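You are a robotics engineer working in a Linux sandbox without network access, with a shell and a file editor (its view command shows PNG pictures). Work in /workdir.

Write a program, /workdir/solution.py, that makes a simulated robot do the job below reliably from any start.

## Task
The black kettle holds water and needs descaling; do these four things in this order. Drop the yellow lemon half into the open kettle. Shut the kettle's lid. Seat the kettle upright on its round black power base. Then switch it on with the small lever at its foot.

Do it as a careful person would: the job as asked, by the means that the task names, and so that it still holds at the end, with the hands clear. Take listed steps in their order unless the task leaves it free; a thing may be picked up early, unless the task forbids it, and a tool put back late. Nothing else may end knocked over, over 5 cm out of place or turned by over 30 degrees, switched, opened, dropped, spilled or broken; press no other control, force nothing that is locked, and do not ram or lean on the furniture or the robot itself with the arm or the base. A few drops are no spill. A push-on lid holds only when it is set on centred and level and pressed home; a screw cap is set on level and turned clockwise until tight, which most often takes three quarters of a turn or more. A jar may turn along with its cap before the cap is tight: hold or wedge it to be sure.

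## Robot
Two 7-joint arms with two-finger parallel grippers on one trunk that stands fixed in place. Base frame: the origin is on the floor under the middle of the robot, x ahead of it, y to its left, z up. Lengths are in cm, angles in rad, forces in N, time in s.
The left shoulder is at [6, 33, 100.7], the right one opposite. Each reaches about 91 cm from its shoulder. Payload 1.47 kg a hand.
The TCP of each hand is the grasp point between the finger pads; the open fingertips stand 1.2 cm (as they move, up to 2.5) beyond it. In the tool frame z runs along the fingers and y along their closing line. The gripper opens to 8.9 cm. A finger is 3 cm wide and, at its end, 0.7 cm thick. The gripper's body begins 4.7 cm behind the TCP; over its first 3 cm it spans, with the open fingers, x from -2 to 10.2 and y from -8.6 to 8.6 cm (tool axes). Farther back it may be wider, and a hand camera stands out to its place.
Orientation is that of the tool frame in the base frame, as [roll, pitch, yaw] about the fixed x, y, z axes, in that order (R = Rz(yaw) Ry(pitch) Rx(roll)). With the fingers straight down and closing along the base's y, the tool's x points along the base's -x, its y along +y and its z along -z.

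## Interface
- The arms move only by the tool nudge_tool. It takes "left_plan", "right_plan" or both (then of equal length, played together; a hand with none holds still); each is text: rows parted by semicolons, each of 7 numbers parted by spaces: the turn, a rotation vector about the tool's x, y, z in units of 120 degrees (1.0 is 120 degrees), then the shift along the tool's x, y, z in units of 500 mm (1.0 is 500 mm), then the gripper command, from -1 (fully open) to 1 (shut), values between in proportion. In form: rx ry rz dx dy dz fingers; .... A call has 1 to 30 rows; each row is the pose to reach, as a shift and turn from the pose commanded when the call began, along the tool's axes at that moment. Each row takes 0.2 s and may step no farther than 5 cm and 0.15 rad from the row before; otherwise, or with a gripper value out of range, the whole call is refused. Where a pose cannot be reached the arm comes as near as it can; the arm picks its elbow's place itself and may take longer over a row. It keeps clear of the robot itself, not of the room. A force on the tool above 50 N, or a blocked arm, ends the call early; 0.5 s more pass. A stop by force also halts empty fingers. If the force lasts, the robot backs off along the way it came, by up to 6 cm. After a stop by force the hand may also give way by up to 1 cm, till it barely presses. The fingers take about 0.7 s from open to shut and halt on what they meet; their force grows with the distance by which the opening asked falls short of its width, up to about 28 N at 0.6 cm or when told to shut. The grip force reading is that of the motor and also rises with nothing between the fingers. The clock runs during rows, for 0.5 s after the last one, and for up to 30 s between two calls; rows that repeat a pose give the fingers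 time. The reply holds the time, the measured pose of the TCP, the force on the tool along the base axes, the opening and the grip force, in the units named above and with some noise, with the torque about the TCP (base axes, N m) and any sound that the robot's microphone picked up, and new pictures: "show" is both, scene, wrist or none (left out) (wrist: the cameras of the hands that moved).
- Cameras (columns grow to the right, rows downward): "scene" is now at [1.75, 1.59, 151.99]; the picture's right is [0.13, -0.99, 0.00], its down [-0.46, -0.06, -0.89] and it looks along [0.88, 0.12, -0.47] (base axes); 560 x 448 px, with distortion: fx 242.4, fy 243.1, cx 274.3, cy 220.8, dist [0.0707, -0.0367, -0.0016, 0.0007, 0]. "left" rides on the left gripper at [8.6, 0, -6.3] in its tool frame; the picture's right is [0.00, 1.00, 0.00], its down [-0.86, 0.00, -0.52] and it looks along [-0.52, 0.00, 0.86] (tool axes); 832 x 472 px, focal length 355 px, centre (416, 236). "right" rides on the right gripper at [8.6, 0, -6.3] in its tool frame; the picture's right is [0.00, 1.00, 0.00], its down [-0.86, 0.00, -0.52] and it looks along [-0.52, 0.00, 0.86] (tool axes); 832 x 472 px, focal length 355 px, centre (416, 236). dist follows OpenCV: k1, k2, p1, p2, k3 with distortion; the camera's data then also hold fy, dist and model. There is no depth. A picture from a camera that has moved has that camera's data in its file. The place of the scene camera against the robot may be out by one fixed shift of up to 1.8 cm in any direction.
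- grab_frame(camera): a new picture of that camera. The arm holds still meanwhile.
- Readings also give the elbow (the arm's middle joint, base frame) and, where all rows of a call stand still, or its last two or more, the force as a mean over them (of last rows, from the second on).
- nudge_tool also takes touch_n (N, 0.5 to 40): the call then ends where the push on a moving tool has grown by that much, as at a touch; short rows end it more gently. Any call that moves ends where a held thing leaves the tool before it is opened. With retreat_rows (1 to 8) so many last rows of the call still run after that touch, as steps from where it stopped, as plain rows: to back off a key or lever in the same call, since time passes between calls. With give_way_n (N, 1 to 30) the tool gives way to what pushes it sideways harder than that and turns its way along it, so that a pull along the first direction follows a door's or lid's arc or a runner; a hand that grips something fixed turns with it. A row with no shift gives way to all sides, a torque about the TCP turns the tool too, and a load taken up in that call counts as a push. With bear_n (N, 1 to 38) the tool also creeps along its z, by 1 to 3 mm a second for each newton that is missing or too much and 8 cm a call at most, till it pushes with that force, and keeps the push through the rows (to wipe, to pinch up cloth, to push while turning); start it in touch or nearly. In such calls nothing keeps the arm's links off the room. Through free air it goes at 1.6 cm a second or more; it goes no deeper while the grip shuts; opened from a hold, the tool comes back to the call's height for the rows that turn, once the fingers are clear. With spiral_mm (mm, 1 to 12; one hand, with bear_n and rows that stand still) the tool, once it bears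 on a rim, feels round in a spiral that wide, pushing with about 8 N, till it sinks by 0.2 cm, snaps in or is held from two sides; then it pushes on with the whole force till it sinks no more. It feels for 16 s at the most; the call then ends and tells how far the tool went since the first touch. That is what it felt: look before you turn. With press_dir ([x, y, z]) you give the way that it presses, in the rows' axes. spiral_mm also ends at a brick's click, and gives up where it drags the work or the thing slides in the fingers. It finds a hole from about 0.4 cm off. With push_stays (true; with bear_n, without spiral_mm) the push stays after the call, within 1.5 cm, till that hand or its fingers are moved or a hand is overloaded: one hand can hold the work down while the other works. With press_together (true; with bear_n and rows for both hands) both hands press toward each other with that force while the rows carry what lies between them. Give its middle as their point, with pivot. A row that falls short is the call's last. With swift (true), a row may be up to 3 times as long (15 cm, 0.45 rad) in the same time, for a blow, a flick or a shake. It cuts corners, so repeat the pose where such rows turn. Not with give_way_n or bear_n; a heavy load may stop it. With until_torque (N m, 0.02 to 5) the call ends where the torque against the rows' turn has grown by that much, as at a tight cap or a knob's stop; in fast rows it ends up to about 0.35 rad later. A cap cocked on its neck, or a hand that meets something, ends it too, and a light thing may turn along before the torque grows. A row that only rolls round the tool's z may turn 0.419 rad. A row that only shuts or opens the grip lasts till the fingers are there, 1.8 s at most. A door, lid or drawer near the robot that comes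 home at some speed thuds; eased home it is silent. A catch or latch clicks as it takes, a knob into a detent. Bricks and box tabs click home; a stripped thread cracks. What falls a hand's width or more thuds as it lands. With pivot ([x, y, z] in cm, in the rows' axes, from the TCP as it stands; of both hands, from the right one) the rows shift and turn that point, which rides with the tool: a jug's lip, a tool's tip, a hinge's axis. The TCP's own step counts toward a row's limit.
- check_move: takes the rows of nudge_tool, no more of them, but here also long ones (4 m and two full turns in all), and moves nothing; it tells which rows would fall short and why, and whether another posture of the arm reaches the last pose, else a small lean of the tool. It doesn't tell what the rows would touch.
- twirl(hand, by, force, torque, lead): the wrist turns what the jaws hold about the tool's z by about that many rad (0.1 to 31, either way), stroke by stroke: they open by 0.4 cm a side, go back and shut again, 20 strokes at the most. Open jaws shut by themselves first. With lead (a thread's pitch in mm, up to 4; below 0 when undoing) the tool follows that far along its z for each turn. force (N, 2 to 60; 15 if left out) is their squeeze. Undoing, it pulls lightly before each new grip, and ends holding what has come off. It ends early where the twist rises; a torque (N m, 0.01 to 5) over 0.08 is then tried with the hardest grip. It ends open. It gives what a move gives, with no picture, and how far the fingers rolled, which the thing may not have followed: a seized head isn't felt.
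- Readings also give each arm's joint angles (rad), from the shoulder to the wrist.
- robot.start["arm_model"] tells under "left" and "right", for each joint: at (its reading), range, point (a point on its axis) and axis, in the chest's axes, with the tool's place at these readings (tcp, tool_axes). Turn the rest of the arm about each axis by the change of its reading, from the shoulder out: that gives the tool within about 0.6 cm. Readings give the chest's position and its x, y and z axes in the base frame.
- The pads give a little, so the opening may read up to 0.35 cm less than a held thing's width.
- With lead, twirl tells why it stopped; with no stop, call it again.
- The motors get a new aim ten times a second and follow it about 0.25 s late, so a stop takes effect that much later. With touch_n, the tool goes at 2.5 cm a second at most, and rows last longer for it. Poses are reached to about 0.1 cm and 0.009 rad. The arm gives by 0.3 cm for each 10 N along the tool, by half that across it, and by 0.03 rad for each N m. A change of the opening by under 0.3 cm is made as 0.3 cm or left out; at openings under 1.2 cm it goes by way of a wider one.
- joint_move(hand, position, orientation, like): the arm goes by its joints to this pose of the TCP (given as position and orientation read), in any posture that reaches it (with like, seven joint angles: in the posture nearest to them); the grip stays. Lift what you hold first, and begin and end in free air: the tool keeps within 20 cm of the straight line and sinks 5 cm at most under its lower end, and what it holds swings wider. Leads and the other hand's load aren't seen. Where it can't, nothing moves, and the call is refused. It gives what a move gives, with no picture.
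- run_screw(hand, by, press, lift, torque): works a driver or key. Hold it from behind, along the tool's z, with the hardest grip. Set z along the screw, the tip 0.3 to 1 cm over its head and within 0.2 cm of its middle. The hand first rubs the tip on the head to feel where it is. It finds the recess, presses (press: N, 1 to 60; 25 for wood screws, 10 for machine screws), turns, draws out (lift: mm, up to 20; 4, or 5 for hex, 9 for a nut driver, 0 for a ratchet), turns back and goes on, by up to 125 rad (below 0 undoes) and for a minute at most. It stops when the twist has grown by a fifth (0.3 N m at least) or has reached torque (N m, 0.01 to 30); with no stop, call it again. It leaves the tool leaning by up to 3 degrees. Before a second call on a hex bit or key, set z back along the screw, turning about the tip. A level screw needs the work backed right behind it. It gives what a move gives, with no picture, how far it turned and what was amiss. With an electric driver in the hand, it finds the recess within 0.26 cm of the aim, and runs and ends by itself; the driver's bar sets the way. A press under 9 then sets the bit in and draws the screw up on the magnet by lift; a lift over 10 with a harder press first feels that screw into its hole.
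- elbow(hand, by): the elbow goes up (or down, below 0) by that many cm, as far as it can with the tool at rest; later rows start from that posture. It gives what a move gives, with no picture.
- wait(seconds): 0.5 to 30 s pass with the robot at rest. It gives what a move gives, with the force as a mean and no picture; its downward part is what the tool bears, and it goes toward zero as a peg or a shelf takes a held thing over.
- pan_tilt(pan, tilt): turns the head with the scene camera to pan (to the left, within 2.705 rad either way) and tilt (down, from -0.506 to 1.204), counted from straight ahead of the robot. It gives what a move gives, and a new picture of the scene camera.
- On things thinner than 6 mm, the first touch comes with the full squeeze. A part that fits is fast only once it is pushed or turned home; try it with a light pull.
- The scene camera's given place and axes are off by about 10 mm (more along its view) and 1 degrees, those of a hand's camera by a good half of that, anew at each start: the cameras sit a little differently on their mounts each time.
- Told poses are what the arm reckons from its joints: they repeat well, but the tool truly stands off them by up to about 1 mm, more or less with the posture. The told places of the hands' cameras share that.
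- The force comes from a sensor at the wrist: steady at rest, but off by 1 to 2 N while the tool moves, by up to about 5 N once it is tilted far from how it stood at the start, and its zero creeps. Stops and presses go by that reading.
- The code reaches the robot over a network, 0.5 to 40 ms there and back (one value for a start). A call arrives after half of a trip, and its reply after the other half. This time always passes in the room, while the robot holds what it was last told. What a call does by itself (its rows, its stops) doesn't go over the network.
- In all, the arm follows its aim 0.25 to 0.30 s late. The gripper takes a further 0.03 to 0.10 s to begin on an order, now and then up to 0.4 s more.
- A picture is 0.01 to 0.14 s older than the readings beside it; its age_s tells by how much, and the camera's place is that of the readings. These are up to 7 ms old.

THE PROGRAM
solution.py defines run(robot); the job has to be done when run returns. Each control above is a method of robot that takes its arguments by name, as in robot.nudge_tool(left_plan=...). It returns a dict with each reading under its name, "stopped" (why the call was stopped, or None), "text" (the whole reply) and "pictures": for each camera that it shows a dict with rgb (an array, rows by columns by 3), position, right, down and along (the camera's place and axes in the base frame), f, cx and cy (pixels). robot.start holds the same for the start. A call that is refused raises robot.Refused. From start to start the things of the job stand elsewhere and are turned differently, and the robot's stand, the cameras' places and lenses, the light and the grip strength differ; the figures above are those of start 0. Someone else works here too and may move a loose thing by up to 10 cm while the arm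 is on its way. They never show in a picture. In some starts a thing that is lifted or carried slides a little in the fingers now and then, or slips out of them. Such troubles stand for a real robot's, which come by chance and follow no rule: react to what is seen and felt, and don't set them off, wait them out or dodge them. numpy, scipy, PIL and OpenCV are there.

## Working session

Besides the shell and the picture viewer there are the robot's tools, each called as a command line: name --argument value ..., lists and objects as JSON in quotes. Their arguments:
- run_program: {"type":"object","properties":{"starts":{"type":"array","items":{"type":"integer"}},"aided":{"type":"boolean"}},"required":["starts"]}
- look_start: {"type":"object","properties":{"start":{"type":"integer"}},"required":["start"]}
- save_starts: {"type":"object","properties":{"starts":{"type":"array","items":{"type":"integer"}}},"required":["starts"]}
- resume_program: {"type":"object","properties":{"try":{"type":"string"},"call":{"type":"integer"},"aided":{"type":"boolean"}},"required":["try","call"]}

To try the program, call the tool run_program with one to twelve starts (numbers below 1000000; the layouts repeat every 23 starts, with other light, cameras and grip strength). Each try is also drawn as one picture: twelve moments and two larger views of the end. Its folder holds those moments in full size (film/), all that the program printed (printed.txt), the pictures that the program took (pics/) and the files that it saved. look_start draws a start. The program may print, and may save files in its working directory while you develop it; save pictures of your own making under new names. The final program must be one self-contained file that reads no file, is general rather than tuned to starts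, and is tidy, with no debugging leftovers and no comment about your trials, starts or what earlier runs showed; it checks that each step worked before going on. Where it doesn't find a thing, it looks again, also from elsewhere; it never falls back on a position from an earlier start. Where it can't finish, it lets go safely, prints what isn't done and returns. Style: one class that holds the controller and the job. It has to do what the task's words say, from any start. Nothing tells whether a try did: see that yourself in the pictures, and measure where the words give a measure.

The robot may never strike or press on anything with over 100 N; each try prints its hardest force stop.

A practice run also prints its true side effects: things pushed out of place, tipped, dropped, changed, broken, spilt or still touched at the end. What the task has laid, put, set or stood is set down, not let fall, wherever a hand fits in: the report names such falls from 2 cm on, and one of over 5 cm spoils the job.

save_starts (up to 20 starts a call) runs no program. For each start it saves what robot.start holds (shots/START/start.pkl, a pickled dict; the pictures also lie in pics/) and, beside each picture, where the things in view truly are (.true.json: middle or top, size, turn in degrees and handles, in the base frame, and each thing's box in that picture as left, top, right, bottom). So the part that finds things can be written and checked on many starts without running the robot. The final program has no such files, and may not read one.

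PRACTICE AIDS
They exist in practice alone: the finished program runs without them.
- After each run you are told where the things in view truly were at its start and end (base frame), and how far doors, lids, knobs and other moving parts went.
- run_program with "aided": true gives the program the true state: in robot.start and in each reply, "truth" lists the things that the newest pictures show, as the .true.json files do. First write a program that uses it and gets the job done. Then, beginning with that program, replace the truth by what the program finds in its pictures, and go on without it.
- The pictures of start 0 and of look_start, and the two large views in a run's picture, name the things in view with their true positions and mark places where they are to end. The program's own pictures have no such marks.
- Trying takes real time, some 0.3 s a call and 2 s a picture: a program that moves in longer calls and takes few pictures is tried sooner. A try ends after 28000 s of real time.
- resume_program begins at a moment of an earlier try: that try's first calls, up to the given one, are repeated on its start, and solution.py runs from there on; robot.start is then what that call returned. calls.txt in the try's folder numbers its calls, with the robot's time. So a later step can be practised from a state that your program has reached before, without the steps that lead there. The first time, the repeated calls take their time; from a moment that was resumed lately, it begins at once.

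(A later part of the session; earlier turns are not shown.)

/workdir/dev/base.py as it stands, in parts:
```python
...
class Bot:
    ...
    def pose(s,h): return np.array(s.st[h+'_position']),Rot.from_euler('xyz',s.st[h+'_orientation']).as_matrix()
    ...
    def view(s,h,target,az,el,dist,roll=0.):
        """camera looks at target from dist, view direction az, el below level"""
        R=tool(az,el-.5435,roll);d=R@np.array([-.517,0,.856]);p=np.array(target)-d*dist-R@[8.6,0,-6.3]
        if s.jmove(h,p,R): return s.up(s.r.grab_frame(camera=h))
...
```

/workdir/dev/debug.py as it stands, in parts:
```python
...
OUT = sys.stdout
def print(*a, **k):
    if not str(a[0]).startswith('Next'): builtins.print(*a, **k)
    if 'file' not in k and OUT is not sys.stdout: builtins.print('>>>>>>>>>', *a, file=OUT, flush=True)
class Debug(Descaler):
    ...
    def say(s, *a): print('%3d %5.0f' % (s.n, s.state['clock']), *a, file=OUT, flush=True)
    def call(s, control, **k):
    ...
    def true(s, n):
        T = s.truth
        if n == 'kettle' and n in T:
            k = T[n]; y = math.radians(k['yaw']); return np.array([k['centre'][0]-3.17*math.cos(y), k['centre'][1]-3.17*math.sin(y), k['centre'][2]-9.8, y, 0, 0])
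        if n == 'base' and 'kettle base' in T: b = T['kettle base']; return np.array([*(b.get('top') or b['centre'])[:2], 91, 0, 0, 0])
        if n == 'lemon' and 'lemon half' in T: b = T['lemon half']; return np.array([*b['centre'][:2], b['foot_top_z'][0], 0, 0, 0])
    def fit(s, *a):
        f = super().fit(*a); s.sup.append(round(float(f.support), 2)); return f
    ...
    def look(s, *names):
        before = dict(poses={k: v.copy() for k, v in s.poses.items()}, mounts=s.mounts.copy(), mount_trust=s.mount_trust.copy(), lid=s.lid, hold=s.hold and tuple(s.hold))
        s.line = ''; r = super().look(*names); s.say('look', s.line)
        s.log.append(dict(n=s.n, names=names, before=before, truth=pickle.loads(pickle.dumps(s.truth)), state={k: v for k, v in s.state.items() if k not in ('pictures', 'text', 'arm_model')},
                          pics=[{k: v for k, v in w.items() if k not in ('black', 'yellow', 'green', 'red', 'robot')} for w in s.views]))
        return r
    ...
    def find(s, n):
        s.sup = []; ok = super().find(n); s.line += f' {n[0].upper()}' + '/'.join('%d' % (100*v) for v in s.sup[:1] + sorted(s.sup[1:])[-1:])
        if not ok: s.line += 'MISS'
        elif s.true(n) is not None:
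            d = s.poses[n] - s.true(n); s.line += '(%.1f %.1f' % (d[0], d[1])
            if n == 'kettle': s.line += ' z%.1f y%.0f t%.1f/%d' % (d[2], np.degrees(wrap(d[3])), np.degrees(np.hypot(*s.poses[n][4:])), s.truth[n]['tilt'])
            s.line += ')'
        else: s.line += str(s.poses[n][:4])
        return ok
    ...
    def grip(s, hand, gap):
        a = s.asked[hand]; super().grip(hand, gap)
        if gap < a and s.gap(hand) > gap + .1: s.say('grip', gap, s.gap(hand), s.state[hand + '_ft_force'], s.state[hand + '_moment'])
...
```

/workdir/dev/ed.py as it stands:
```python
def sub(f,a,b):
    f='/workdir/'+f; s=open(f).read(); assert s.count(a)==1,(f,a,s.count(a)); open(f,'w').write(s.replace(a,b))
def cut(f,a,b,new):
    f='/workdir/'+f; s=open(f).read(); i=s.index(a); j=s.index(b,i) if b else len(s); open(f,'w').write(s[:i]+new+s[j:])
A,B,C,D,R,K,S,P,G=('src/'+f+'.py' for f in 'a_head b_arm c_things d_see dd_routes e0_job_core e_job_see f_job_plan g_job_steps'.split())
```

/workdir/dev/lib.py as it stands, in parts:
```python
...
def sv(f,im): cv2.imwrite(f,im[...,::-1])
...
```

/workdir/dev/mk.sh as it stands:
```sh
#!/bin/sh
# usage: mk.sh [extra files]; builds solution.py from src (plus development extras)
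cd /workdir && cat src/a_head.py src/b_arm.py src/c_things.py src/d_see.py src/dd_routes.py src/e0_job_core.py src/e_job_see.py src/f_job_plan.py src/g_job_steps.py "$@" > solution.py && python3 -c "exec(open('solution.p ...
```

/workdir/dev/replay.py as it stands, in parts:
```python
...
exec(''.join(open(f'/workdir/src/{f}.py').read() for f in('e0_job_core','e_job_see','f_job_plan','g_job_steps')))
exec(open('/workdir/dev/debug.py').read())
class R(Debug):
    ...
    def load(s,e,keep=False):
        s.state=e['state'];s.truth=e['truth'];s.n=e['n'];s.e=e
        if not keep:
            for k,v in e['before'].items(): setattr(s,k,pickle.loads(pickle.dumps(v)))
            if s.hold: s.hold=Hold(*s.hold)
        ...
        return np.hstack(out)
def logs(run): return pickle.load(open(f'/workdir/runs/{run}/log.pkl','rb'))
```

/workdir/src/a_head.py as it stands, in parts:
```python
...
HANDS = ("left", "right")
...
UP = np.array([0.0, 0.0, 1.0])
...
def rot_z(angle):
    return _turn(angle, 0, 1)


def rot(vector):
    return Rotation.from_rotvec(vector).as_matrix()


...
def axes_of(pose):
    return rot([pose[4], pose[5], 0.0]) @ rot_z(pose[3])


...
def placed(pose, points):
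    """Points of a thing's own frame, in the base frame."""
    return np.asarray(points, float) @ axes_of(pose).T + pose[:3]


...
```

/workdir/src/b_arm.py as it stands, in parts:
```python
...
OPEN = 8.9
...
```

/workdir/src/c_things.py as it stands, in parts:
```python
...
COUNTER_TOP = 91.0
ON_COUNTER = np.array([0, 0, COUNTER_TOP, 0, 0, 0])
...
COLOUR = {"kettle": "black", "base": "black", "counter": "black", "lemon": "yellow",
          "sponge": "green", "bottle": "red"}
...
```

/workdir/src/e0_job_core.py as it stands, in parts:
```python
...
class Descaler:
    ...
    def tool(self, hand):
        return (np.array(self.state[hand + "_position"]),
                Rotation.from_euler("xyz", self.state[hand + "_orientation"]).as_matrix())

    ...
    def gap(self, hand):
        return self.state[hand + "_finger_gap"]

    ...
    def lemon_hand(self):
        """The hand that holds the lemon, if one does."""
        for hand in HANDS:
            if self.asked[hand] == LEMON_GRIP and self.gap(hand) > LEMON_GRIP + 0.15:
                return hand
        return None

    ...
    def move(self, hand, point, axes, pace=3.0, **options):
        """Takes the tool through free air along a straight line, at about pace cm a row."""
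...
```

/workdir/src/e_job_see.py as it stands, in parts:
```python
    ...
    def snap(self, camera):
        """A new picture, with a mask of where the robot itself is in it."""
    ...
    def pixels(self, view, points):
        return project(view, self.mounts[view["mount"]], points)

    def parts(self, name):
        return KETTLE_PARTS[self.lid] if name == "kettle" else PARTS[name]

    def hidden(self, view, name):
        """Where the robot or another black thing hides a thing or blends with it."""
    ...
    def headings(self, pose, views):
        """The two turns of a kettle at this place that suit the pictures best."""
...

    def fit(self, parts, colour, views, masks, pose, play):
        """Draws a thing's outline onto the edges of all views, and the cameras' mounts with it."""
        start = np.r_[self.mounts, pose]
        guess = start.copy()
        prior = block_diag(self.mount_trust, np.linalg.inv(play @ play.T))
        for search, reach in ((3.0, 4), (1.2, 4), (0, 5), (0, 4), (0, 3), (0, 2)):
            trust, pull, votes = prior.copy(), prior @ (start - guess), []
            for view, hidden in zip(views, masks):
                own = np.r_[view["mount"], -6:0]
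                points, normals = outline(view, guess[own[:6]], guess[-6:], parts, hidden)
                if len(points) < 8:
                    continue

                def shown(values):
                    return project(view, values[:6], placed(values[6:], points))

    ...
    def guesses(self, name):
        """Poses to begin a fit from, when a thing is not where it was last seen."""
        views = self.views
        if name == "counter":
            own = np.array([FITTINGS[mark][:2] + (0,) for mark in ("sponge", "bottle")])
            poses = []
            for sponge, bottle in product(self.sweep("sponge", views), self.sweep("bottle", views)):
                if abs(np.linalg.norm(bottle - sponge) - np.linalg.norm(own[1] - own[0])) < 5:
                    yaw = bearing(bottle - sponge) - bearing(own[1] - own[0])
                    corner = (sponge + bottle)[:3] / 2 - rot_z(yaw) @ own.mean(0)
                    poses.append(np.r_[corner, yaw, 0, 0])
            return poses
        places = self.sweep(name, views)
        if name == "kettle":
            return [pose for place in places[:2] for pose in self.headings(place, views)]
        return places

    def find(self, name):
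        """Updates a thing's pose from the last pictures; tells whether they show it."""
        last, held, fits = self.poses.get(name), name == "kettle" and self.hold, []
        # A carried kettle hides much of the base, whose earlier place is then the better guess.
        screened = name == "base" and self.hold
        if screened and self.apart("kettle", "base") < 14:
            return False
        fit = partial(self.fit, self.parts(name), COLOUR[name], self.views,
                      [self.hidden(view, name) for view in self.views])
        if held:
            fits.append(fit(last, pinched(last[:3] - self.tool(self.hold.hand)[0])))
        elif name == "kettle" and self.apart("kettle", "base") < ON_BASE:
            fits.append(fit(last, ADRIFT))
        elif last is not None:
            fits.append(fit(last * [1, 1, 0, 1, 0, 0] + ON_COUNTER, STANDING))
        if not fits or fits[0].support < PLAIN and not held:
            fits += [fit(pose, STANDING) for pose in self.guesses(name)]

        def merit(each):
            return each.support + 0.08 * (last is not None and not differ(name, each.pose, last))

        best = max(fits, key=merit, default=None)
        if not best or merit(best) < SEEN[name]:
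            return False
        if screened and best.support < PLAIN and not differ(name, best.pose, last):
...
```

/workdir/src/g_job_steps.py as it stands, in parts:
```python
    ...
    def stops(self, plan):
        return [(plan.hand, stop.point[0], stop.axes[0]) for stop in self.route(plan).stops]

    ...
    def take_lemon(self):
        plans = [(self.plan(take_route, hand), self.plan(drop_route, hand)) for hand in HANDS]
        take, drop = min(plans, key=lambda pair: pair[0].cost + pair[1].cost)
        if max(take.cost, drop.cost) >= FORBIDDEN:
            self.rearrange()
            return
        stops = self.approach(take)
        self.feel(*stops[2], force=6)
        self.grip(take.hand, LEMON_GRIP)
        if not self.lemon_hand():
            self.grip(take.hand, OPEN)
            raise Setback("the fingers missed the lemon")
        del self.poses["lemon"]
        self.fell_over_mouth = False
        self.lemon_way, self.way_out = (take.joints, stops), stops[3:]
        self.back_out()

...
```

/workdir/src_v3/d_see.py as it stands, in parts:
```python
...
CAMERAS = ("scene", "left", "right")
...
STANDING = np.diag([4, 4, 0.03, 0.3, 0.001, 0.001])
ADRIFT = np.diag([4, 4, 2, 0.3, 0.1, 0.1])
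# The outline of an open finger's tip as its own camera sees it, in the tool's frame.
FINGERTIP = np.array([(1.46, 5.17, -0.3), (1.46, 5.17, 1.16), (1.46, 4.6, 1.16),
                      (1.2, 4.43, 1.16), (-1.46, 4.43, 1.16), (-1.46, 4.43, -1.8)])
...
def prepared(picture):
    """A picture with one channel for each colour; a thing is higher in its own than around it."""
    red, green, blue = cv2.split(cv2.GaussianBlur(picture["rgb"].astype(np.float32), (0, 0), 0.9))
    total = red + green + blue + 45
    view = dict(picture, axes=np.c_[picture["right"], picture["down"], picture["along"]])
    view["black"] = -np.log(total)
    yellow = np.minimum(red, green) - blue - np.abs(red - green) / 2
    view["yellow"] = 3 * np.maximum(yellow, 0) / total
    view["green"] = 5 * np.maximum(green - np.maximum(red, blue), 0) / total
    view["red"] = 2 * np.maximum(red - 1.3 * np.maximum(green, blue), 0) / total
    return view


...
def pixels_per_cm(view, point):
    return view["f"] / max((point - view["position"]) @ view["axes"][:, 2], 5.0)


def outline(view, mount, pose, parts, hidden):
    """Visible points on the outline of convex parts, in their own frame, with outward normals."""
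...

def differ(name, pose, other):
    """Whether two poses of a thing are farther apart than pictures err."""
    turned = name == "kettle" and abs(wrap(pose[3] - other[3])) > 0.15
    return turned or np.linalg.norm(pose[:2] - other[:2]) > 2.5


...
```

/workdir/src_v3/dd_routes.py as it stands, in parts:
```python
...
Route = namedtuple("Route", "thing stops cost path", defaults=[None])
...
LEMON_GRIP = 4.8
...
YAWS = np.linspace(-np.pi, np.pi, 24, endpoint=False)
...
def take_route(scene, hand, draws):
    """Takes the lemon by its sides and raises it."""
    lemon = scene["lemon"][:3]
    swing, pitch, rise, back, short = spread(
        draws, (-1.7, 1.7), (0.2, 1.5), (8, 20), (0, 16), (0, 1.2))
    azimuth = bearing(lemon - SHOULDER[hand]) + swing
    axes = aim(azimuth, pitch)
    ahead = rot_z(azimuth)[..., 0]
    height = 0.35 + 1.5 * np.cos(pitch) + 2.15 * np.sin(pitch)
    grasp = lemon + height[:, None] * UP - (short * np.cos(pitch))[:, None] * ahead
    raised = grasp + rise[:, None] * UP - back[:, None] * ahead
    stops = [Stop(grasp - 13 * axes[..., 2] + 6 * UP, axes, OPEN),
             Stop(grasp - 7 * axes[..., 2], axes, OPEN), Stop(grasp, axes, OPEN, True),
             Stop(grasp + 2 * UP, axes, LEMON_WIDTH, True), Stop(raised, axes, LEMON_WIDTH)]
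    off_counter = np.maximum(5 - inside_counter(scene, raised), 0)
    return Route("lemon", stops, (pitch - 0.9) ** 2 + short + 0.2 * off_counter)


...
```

View /tmp/o1.png

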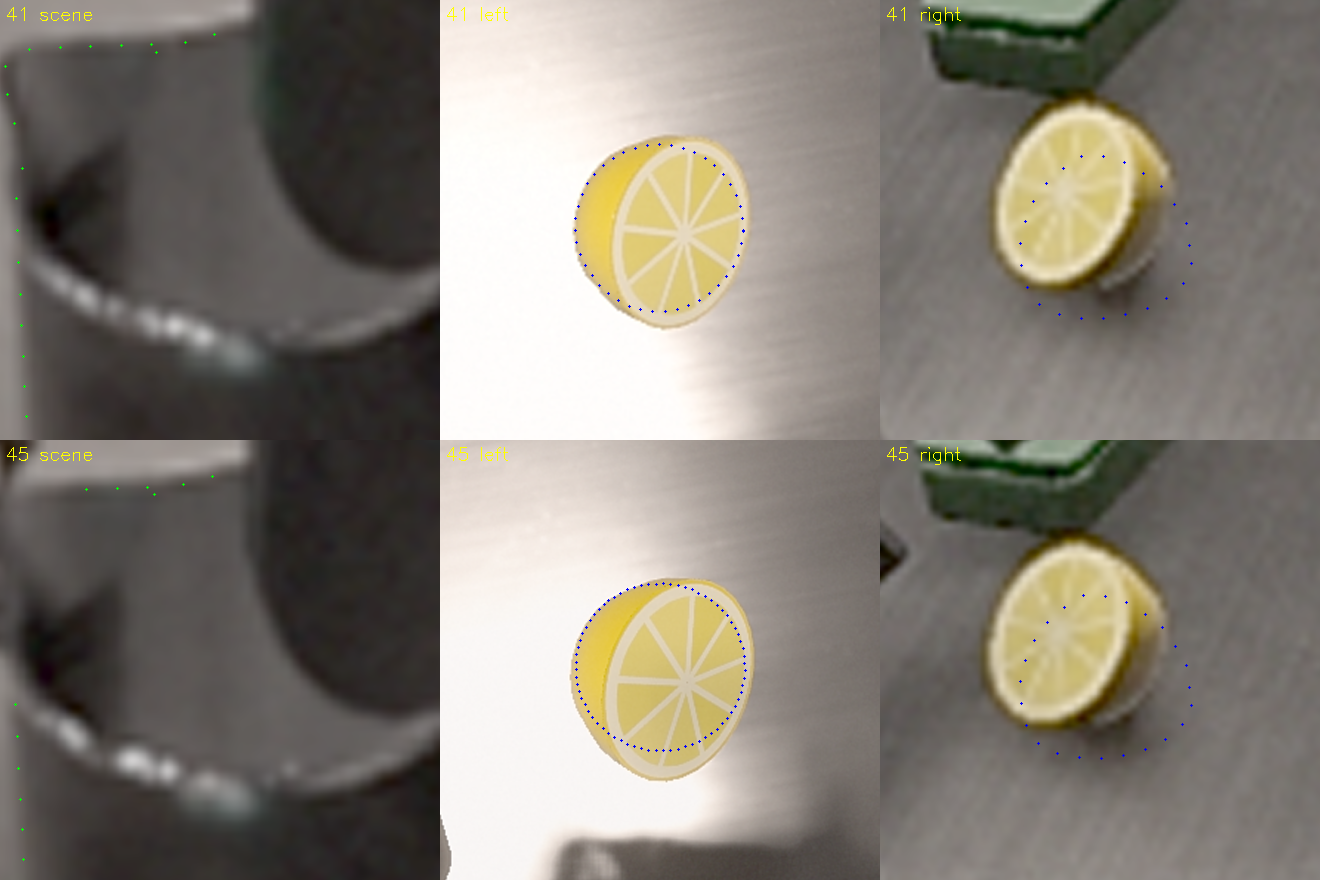

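View /tmp/o2.png

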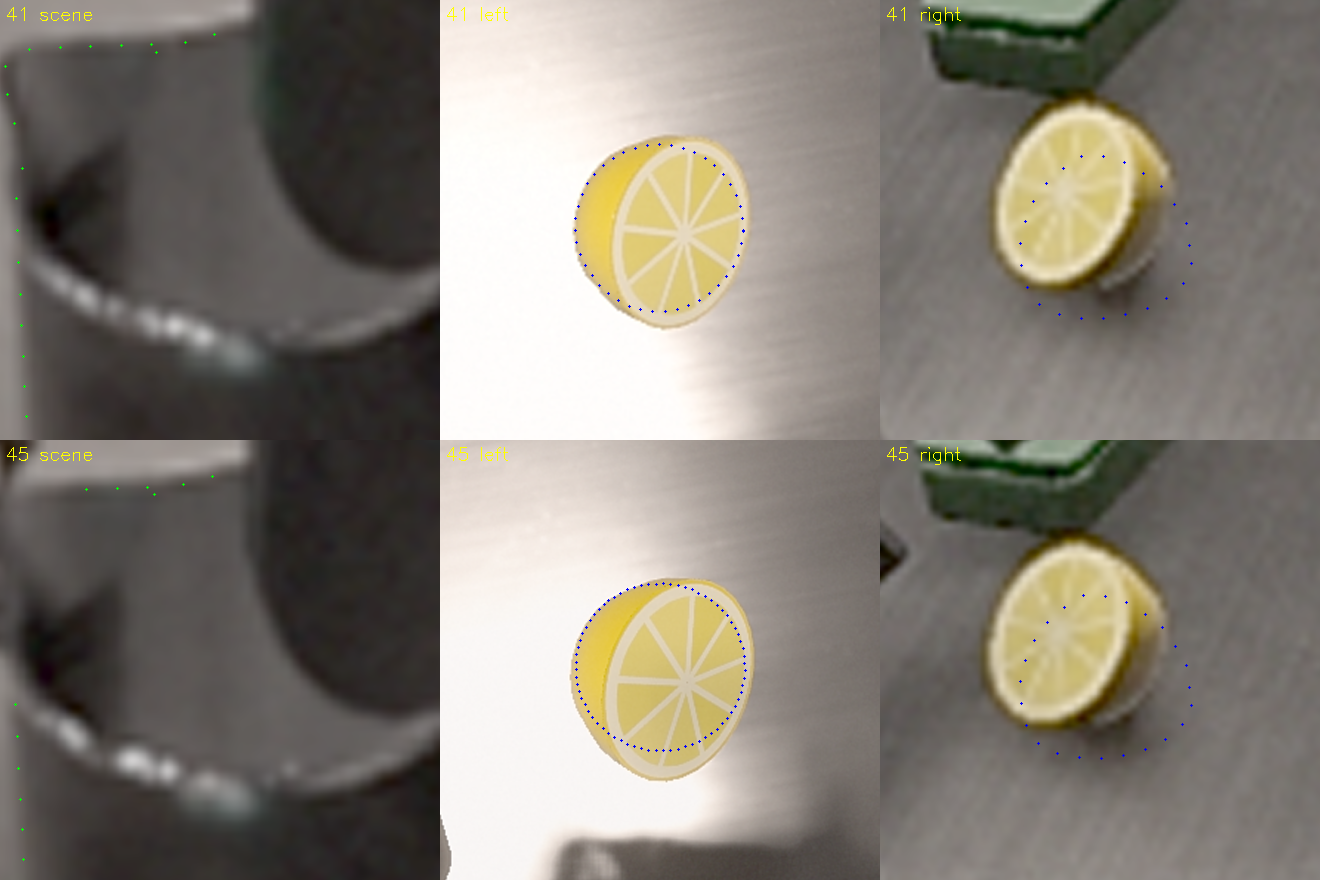

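```bash
cd /workdir && python3 - <<'E'
exec(open('dev/ed.py').read())
sub(D,'''ADRIFT = np.diag([4, 4, 2, 0.3, 0.1, 0.1])
''','''ADRIFT = np.diag([4, 4, 2, 0.3, 0.1, 0.1])
TUMBLED = np.diag([4, 4, 0.3, 0.001, 0.4, 0.4])
''')
sub(D,'''def differ(name, pose, other):''','''def on_rind(place, heading):
    """The pose of a lemon half that has rolled over and lies with its cut face aslant."""
    along, across, _ = rot_z(heading).T
    return np.r_[place[:3] - along + 3.3 * UP, 0, 2.34 * across[:2]]


def leeway(pose):
    return TUMBLED if np.hypot(*pose[4:]) > 1 else STANDING


def differ(name, pose, other):''')
sub(S,'''            return [pose for place in places[:2] for pose in self.headings(place, views)]
''','''            return [pose for place in places[:2] for pose in self.headings(place, views)]
        if name == "lemon":
            return places + [on_rind(place, yaw) for place in places[:2] for yaw in YAWS[::3]]
''')
sub(S,'''        elif last is not None:
            fits.append(fit(last * [1, 1, 0, 1, 0, 0] + ON_COUNTER, STANDING))
''','''        elif name == "lemon" and last is not None:
            fits.append(fit(last, leeway(last)))
        elif last is not None:
            fits.append(fit(last * [1, 1, 0, 1, 0, 0] + ON_COUNTER, STANDING))
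''')
sub(S,"fits += [fit(pose, STANDING) for pose in self.guesses(name)]","fits += [fit(pose, leeway(pose)) for pose in self.guesses(name)]")
sub(R,'''    lemon = scene["lemon"][:3]
    swing, pitch, rise''','''    lemon = np.r_[placed(scene["lemon"], 0.6 * UP)[:2], COUNTER_TOP]
    swing, pitch, rise''')
sub(R,'''    return Route("lemon", stops, (pitch - 0.9) ** 2 + short + 0.2 * off_counter)''','''    on_cut_face = (axes[..., 1] @ axes_of(scene["lemon"])[:, 2]) ** 2
    return Route("lemon", stops, (pitch - 0.9) ** 2 + short + 0.2 * off_counter + 8 * on_cut_face)''')
sub('dev/debug.py','''            d = s.poses[n] - s.true(n); s.line += '(%.1f %.1f' % (d[0], d[1])
''','''            d = s.poses[n] - s.true(n)
            if n == 'lemon': d[:3] = placed(s.poses[n], 2.05 * UP) - s.true(n)[:3]; s.line += 'T%d/%d' % (np.degrees(np.hypot(*s.poses[n][4:])), s.truth['lemon half'].get('tilt', -1))
            s.line += '(%.1f %.1f' % (d[0], d[1])
''')
E
cat > dev/q16.py <<'E'
exec(open('/workdir/dev/replay.py').read())
for run,ns in (('022_start47',(36,41,45)),('019_start28',(64,73,83,87))):
    r=R(); first=True
    for e in logs(run):
        if e['n'] in ns:
            r.load(e); 
            if not first and lem is not None: r.poses['lemon']=lem
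            first=False; t=time.time(); r.look('lemon'); lem=r.poses.get('lemon'); print(lem, round(time.time()-t,1))
E
python3 dev/q16.py; cat dev/regress.py
```

```text
 36    43 look  K88(-0.3 0.2 z0.0 y0 t0.0/0) B86(-0.1 0.2) L43/52T122/134(-0.8 -0.6) K88(-0.3 0.2 z0.0 y0 t0.0/0) B86(-0.1 0.2) L54/51T121/134(-0.9 -0.6)
[69.07 27.44 94.38 -0.    2.13  0.07] 1.7
 41    49 look  K86(0.1 0.1 z-0.0 y0 t0.0/0) B84(0.1 0.0) L46/54T139/134(-0.3 0.2)
[68.69 25.61 94.23 -0.   -1.65  1.79] 1.0
 45    52 look  K85(0.1 0.0 z-0.0 y0 t0.0/0) B83(0.0 -0.1) L45/65T131/134(-0.2 -0.1)
[68.23 26.02 94.78  0.   -0.2   2.28] 1.1
 64    73 look  K82(-0.1 -0.1 z0.0 y1 t0.0/0) B80(-0.2 -0.2) L31/59T131/134(-0.9 0.0) K82(-0.2 -0.2 z0.0 y1 t0.0/0) B80(-0.2 -0.2) L59/59T132/134(-0.9 0.0)
[74.   29.92 94.33 -0.    0.    2.31] 1.8
 73    83 look  K80(0.0 -0.2 z-0.0 y0 t0.0/0) B89(-0.1 -0.4) L56/56T132/134(-0.1 0.2)
[74.81 30.13 94.26 -0.    0.05  2.31] 0.9
 83    98 look  K83(0.2 -0.3 z-0.0 y-0 t0.0/0) B76(0.7 -0.8) L57/62T0/134(-0.1 0.4)
[76.26 30.3  91.   -0.02 -0.    0.  ] 0.9
 87   101 look  K84(0.2 -0.2 z0.0 y-0 t0.0/0) B79(0.2 -0.4) L27/40T141/134(-0.9 0.8)
[75.6  29.41 94.21 -0.   -2.46 -0.27] 0.9
# chain replay of logged looks; usage: regress.py tag [patchfile] [runs...]
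import os,sys; os.environ['OMP_NUM_THREADS']='1'
exec(open('/workdir/dev/replay.py').read())
cv2.setNumThreads(1)
tag=sys.argv[1]; rest=sys.argv[2:]
for f in [a for a in rest if a.endswith('.py')]: exec(open(f).read())
runs=[a for a in rest if not a.endswith('.py')] or sorted(os.path.basename(p) for p in glob.glob('/workdir/runs/019*')+glob.glob('/workdir/runs/015*'))
def one(run):
    L=logs(run); s=R(); rows=[]; lines=[]
    calls=pickle.load(open(f'/workdir/runs/{run}/calls.pkl','rb'))
    s.say=lambda *a: lines.append(f'{s.n} '+' '.join(map(str,a)))
    prev=None
    for e in L:
        b=e['before']
        s.load(e,keep=True); s.lid=b['lid']
        if 'lemon' not in b['poses']: s.poses.pop('lemon',None)
        if b['hold'] and not s.hold:
            h=b['hold'][0]
            g=[c for c in calls if prev['n']<c[0]<=e['n'] and c[3][h+'_finger_gap']<prev['state'][h+'_finger_gap']-1.4]
            st=s.state; s.state=g[0][3]; s.note_hold(h); s.state=st
        elif s.hold and not b['hold']:
            h=s.hold.hand
            g=[c for c in calls if prev['n']<c[0]<=e['n']]
            k=next((i for i,c in enumerate(g) if c[3][h+'_finger_gap']>prev['state'][h+'_finger_gap']+1),0)
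            st=s.state; s.state=g[max(k-1,0)][3]; s.follow_hand(); s.state=st; s.hold=None
        miss=s.look(*e['names']); s.log=[]
        near=min(np.linalg.norm(np.array(s.state[h+'_position'])-s.poses['lemon'][:3]) for h in HANDS) if 'lemon' in s.poses else 99
        row=dict(run=run,n=e['n'],held=bool(s.hold),names=e['names'],miss=miss,near=near,first=prev is None,apart=s.apart('kettle','base'))
        for n in ('kettle','base','lemon'):
            if n in s.poses and s.true(n) is not None:
                d=s.poses[n]-s.true(n); d[3]=wrap(d[3]); row[n]=d
        rows.append(row); prev=e
    return rows,lines
if __name__=='__main__':
    from multiprocessing import Pool
    t=time.time()
    with Pool(2) as p: out=p.map(one,runs,1)
    open(f'/tmp/reg_{tag}.txt','w').write('\n'.join(r+' '+l for r,(rows,lines) in zip(runs,out) for l in lines))
    rows=[r for rs,_ in out for r in rs]; pickle.dump(rows,open(f'/tmp/reg_{tag}.pkl','wb'))
    def stat(title,sel,n,k=slice(0,2)):
        v=[(np.linalg.norm(np.atleast_1d(r[n][k])),r['run'],r['n']) for r in rows if n in r and sel(r)]
        if not v: return
        a=np.array([x[0] for x in v]); w=sorted(v)[::-1][:4]
        builtins.print(f'{title:16s} n={len(a):3d} med {np.median(a):.2f} p90 {np.percentile(a,90):.2f} | '+' '.join(f'{x[0]:.2f}@{x[1][1:].replace("_start","/")}:{x[2]}' for x in w))
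    stat('lemon near',lambda r:r['near']<12,'lemon')
    stat('lemon gate',lambda r:12<=r['near']<24,'lemon')
    stat('kettle first',lambda r:r['first'],'kettle')
    stat('kettle approach',lambda r:not r['held'] and r['names']==('kettle',),'kettle')
    stat('kettle yaw',lambda r:not r['held'] and r['names']==('kettle',),'kettle',3)
    stat('kettle survey',lambda r:not r['held'] and 'base' in r['names'],'kettle')
    stat('kettle held',lambda r:r['held'],'kettle')
    stat('kettle hover',lambda r:r['held'] and r['apart']<3,'kettle')
    stat('base survey',lambda r:'base' in r['names'],'base')
    stat('base hover',lambda r:r['held'] and r['apart']<3,'base')
    for r in rows:
        if 'kettle' in r and 'base' in r: r['rel']=r['kettle']-r['base']
    stat('rel hover',lambda r:r['held'] and r['apart']<3,'rel')
    stat('rel seated',lambda r:not r['held'] and 'base' in r['names'] and r['apart']<3,'rel')
    builtins.print('missed',[(r['run'],r['n'],r['miss']) for r in rows if r['miss']],'time %.0f'%(time.time()-t))
```

```bash
cd /workdir && cat > dev/q17.py <<'E'
exec(open('/workdir/dev/replay.py').read())
outs=[]
for run,ns in (('022_start47',(41,45)),('019_start28',(73,83,87))):
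    for e in logs(run):
        if e['n'] in ns:
            r=R(); r.load(e); r.look('lemon'); row=[]
            c3=np.array(e['truth']['lemon half']['centre'])
            for k,v in list(enumerate(r.views))[1:]:
                c=r.pixels(v,c3); w=5*pixels_per_cm(v,c3); S=130
                M=np.array([[S/w,0,S-c[0]*S/w],[0,S/w,S-c[1]*S/w]])
                for im in (v['rgb'],np.dstack([np.clip(v['yellow']*300,0,255).astype('uint8')]*3)):
                    o=cv2.warpAffine(im,M,(2*S,2*S),flags=cv2.INTER_CUBIC)
                    P,_=outline(v,r.mounts[v['mount']],r.poses['lemon'],r.parts('lemon'),r.hidden(v,'lemon'))
                    for p in r.pixels(v,placed(r.poses['lemon'],P)): cv2.circle(o,tuple(np.round(M@np.r_[p,1]).astype(int).tolist()),1,(255,0,0),-1)
                    row.append(o)
            outs.append(np.hstack(row))
sv('/tmp/o.png',np.vstack(outs))
E
python3 dev/q17.py
```

```text
 41    49 look  K87(-0.1 0.2 z-0.0 y1 t0.0/0) B73(-0.1 0.0) L38/56T138/134(-0.4 0.3)
 45    52 look  K86(-0.0 0.0 z0.0 y1 t0.0/0) B83(0.1 -0.0) L28/65T131/134(-0.1 -0.2)
 73    83 look  K80(0.3 -0.2 z0.0 y0 t0.0/0) B90(0.1 -0.4) L46/57T138/134(-0.1 0.8) K81(0.3 -0.3 z0.0 y0 t0.0/0) B89(0.1 -0.4) L61/57T147/134(-0.2 0.8)
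 83    98 look  K84(0.1 0.1 z-0.0 y0 t0.0/0) B80(0.7 -0.7) L57/61T133/134(-1.0 0.9)
 87   101 look  K83(0.1 0.1 z0.0 y0 t0.0/0) B81(0.5 0.3) L30/40T143/134(-1.0 0.7)
```

View /tmp/o.png

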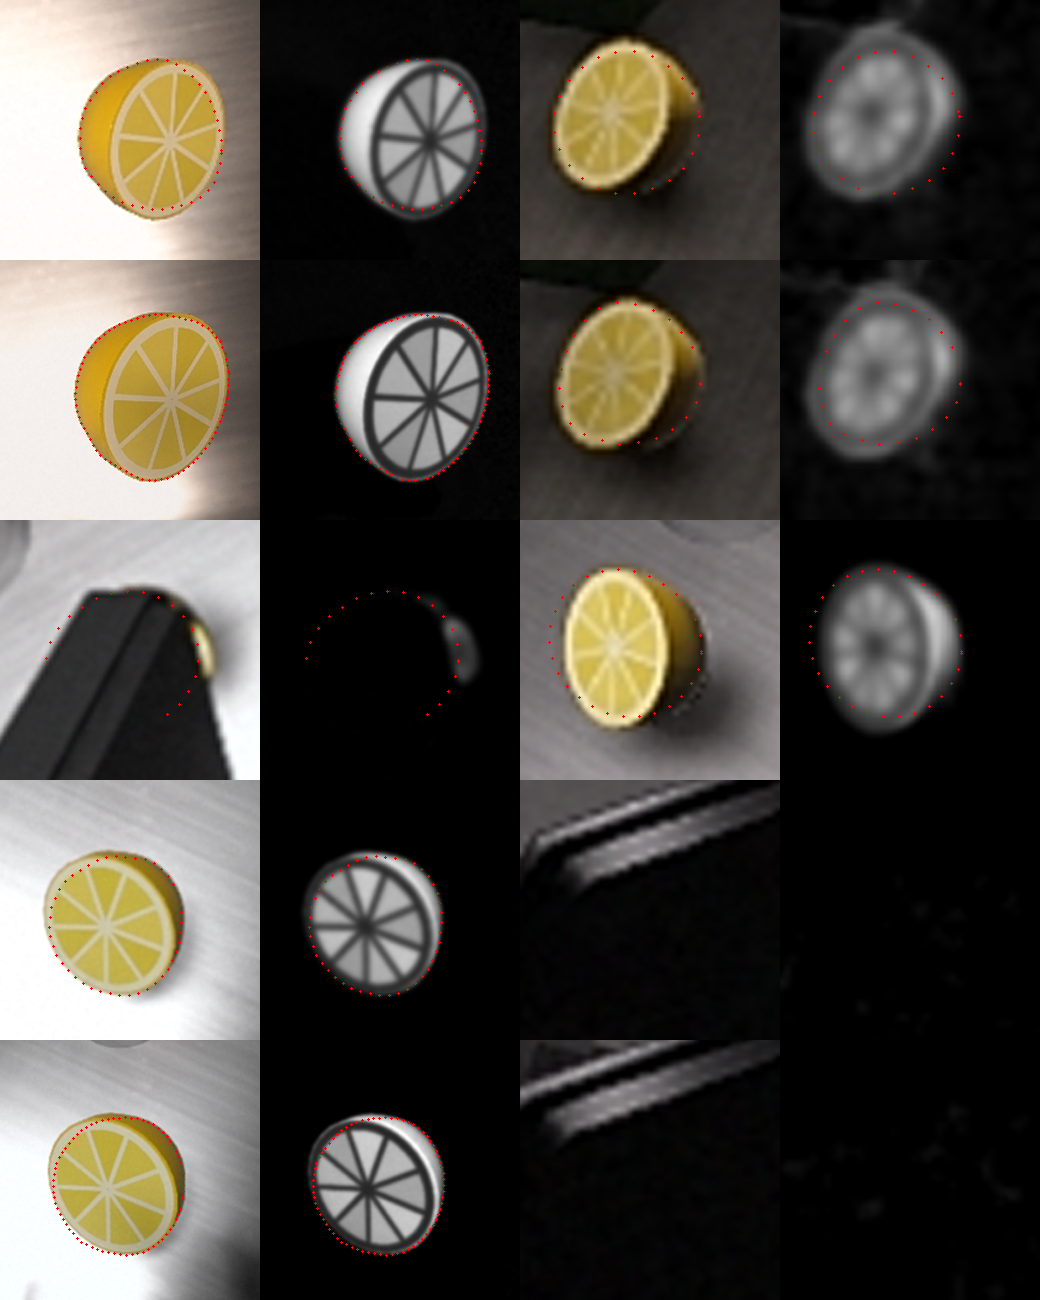

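```bash
cd /workdir && cat > dev/q18.py <<'E'
import os,sys; os.environ['OMP_NUM_THREADS']='1'
exec(open('/workdir/dev/replay.py').read())
cv2.setNumThreads(1)
base_prepared=prepared
VAR={'plain':lambda y:y,'s25':lambda y:y/(y+.25),'s12':lambda y:y/(y+.12),'t3':lambda y:.7*np.tanh(y/.3)}
def bg(y):
    small=cv2.resize(y,None,fx=.125,fy=.125,interpolation=cv2.INTER_AREA)
    return cv2.resize(ndimage.median_filter(small,25),y.shape[::-1])
VAR['b12']=lambda y:(lambda z:z/(z+.12))(np.maximum(y-bg(y),0))
VAR['b25']=lambda y:(lambda z:z/(z+.25))(np.maximum(y-bg(y),0))
if len(sys.argv)>1: VAR={k:VAR[k] for k in sys.argv[1:]}
runs=sorted(os.path.basename(p) for p in glob.glob('/workdir/runs/019*')+glob.glob('/workdir/runs/022*')+glob.glob('/workdir/runs/02[5-9]*') if os.path.exists(p+'/log.pkl'))
def one(run):
    out=[]; L=logs(run)
    for i,e in enumerate(L):
        t=e['truth'].get('lemon half')
        if not t or t['centre'][2]>93.5 or e['before']['hold'] or e['before']['lid']!='open': continue
        if not ('lemon' in e['names'] or 'base' in e['names']): continue
        if min(e['state'][h+'_finger_gap'] for h in HANDS)<8: continue
        c=np.array(t['centre'])
        s=R(); s.say=lambda *a:None; s.load(e)
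        if i+1<len(L): b=L[i+1]['before']; s.mounts=b['mounts'].copy(); s.poses=pickle.loads(pickle.dumps(b['poses']))
        if 'kettle' not in s.poses or np.linalg.norm(s.poses['kettle'][:2]-c[:2])<8: continue
        s.views=[s.snap(cam) for cam in CAMERAS]; raw=[v['yellow'] for v in s.views]; m=s.mounts.copy()
        s.adopt=lambda *a:None
        near=min(np.linalg.norm(np.array(e['state'][h+'_position'])-c) for h in HANDS)
        for k,f in VAR.items():
            for v,y in zip(s.views,raw): v['yellow']=f(y)
            s.poses.pop('lemon',None); s.line=''
            ok=s.find('lemon'); p=s.poses.get('lemon')
            out.append((k,run,e['n'],near,t.get('tilt',0)>60,ok,max(s.sup+[0]),ok and np.linalg.norm((placed(p,2.05*UP)-c)[:2]),ok and np.hypot(*p[4:])>1))
    return out
if __name__=='__main__':
    from multiprocessing import Pool
    with Pool(2) as p: rows=sum(p.map(one,runs,1),[])
    pickle.dump(rows,open('/tmp/q18.pkl','wb'))
    for k in VAR:
        for tum in (0,1):
            for lo,hi in ((0,12),(12,24),(24,999)):
                r=[x for x in rows if x[0]==k and x[4]==tum and lo<=x[3]<hi]
                if not r: continue
                err=np.array([x[7] for x in r if x[5]]+[0]*(not any(x[5] for x in r)))
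                builtins.print(k,'tumbled' if tum else 'dome',lo,'n',len(r),'found',sum(x[5] for x in r),'as tumbled',sum(x[8] for x in r),'sup %.2f min %.2f'%(np.median([x[6] for x in r]),min(x[6] for x in r)),'err med %.2f p90 %.2f max %.2f'%(np.median(err),np.percentile(err,90),err.max()))
E
time python3 dev/q18.py
```

```text
plain dome 0 n 21 found 21 as tumbled 1 sup 0.77 min 0.44 err med 0.14 p90 0.85 max 1.23
plain dome 12 n 21 found 21 as tumbled 3 sup 0.79 min 0.56 err med 0.20 p90 0.73 max 1.03
plain dome 24 n 23 found 23 as tumbled 9 sup 0.79 min 0.70 err med 0.54 p90 1.30 max 1.69
plain tumbled 0 n 2 found 2 as tumbled 1 sup 0.51 min 0.36 err med 0.44 p90 0.66 max 0.72
plain tumbled 12 n 2 found 2 as tumbled 2 sup 0.52 min 0.46 err med 0.63 p90 0.99 max 1.08
plain tumbled 24 n 4 found 4 as tumbled 4 sup 0.52 min 0.48 err med 0.80 p90 1.07 max 1.15
s25 dome 0 n 21 found 21 as tumbled 11 sup 0.73 min 0.36 err med 0.55 p90 0.83 max 1.03
s25 dome 12 n 21 found 21 as tumbled 16 sup 0.76 min 0.59 err med 0.40 p90 0.87 max 0.92
s25 dome 24 n 23 found 23 as tumbled 22 sup 0.71 min 0.57 err med 0.77 p90 1.71 max 1.94
s25 tumbled 0 n 2 found 2 as tumbled 2 sup 0.56 min 0.45 err med 0.43 p90 0.64 max 0.70
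s25 tumbled 12 n 2 found 2 as tumbled 2 sup 0.64 min 0.59 err med 0.28 p90 0.38 max 0.40
s25 tumbled 24 n 4 found 4 as tumbled 4 sup 0.47 min 0.44 err med 1.18 p90 1.22 max 1.22
s12 dome 0 n 21 found 21 as tumbled 17 sup 0.68 min 0.40 err med 0.54 p90 0.82 max 17.54
s12 dome 12 n 21 found 21 as tumbled 18 sup 0.74 min 0.60 err med 0.43 p90 0.91 max 0.94
s12 dome 24 n 23 found 23 as tumbled 23 sup 0.64 min 0.45 err med 1.13 p90 1.84 max 1.99
s12 tumbled 0 n 2 found 2 as tumbled 2 sup 0.57 min 0.47 err med 0.42 p90 0.63 max 0.68
s12 tumbled 12 n 2 found 2 as tumbled 2 sup 0.65 min 0.57 err med 0.86 p90 1.24 max 1.34
s12 tumbled 24 n 4 found 4 as tumbled 4 sup 0.46 min 0.44 err med 1.17 p90 1.28 max 1.28
t3 dome 0 n 21 found 20 as tumbled 7 sup 0.72 min 0.34 err med 0.22 p90 0.68 max 0.82
t3 dome 12 n 21 found 21 as tumbled 14 sup 0.77 min 0.59 err med 0.35 p90 0.90 max 1.10
t3 dome 24 n 23 found 23 as tumbled 21 sup 0.73 min 0.62 err med 0.67 p90 1.67 max 2.07
t3 tumbled 0 n 2 found 2 as tumbled 2 sup 0.56 min 0.44 err med 0.43 p90 0.65 max 0.70
t3 tumbled 12 n 2 found 2 as tumbled 2 sup 0.65 min 0.64 err med 0.30 p90 0.42 max 0.45
t3 tumbled 24 n 4 found 4 as tumbled 4 sup 0.51 min 0.46 err med 0.99 p90 1.12 max 1.17
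b12 dome 0 n 21 found 21 as tumbled 16 sup 0.69 min 0.38 err med 0.56 p90 0.77 max 0.96
b12 dome 12 n 21 found 21 as tumbled 18 sup 0.74 min 0.62 err med 0.42 p90 0.82 max 0.94
b12 dome 24 n 23 found 23 as tumbled 23 sup 0.64 min 0.47 err med 1.05 p90 1.83 max 1.99
b12 tumbled 0 n 2 found 2 as tumbled 2 sup 0.57 min 0.47 err med 0.42 p90 0.63 max 0.68
b12 tumbled 12 n 2 found 2 as tumbled 2 sup 0.65 min 0.58 err med 0.36 p90 0.37 max 0.38
b12 tumbled 24 n 4 found 4 as tumbled 4 sup 0.46 min 0.44 err med 1.17 p90 1.28 max 1.28
b25 dome 0 n 21 found 20 as tumbled 9 sup 0.68 min 0.34 err med 0.43 p90 0.77 max 0.85
b25 dome 12 n 21 found 21 as tumbled 16 sup 0.76 min 0.59 err med 0.40 p90 0.86 max 0.92
b25 dome 24 n 23 found 23 as tumbled 22 sup 0.71 min 0.56 err med 0.77 p90 1.68 max 1.94
b25 tumbled 0 n 2 found 2 as tumbled 2 sup 0.57 min 0.45 err med 0.42 p90 0.64 max 0.70
b25 tumbled 12 n 2 found 2 as tumbled 2 sup 0.65 min 0.61 err med 0.28 p90 0.37 max 0.40
b25 tumbled 24 n 4 found 4 as tumbled 4 sup 0.48 min 0.44 err med 1.17 p90 1.22 max 1.22
real	1m55.700s
user	3m42.384s
sys	0m4.704s
```

```bash
cd /workdir && python3 - <<'E'
exec(open('dev/ed.py').read())
sub(D,'''    view["green"] =''','''    view["pale yellow"] = 0.7 * np.tanh(view["yellow"] / 0.3)
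    view["green"] =''')
sub(S,'''    def fit(self, parts, colour, views, masks, pose, play):
        """Draws a thing's outline onto the edges of all views, and the cameras' mounts with it."""
''','''    def fit(self, name, masks, pose, play):
        """Draws a thing's outline onto the edges of all views, and the cameras' mounts with it."""
        parts, colour = self.parts(name), "pale yellow" if play is TUMBLED else COLOUR[name]
''')
sub(S,"            for view, hidden in zip(views, masks):","            for view, hidden in zip(self.views, masks):")
sub(S,'''        fit = partial(self.fit, self.parts(name), COLOUR[name], self.views,
                      [self.hidden(view, name) for view in self.views])
''','''        fit = partial(self.fit, name, [self.hidden(view, name) for view in self.views])
''')
sub(S,'''        if name == "lemon":
            return places +''','''        if name == "lemon" and self.lemon_way:
            return places +''')
sub(G,'''        self.grip(take.hand, LEMON_GRIP)
        if not self.lemon_hand():''','''        self.grip(take.hand, LEMON_GRIP)
        self.lemon_way = take.joints, stops
        if not self.lemon_hand():''')
sub(G,"        self.lemon_way, self.way_out = (take.joints, stops), stops[3:]\n","        self.way_out = stops[3:]\n")
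E
cat > dev/x_drop.py <<'E'


# development only: let the lemon fall again and again to practise taking it up
class Dropper(Debug):
    drops = 0
    def release_lemon(s, hand):
        if s.drops >= 6: raise SystemExit
        s.drops += 1
        p, A = s.tool(hand)
        t = s.true('lemon'); goal = placed(s.poses['counter'], (s.luck.uniform(14, 24), s.luck.uniform(42, 52), 0)) + UP * s.luck.uniform(8, 14)
        if np.linalg.norm(goal[:2] - s.poses['kettle'][:2]) < 24 or np.linalg.norm(goal - p) > 25: goal = p
        s.move(hand, goal, A @ rot([0, 0, s.luck.uniform(-.6, .6)]))
        s.say('#### held', s.gap(hand)); s.grip(hand, OPEN); s.call('wait', seconds=2.0)
def run(robot):
    global OUT; OUT = open('trace.txt', 'w')
    job = Dropper(robot); job.luck = np.random.default_rng(int(1000 * abs(robot.start['left_position'][2])))
    try: job.run()
    except SystemExit: pass
E
dev/mk.sh dev/debug.py dev/x_drop.py
```

```text
1539 solution.py
```

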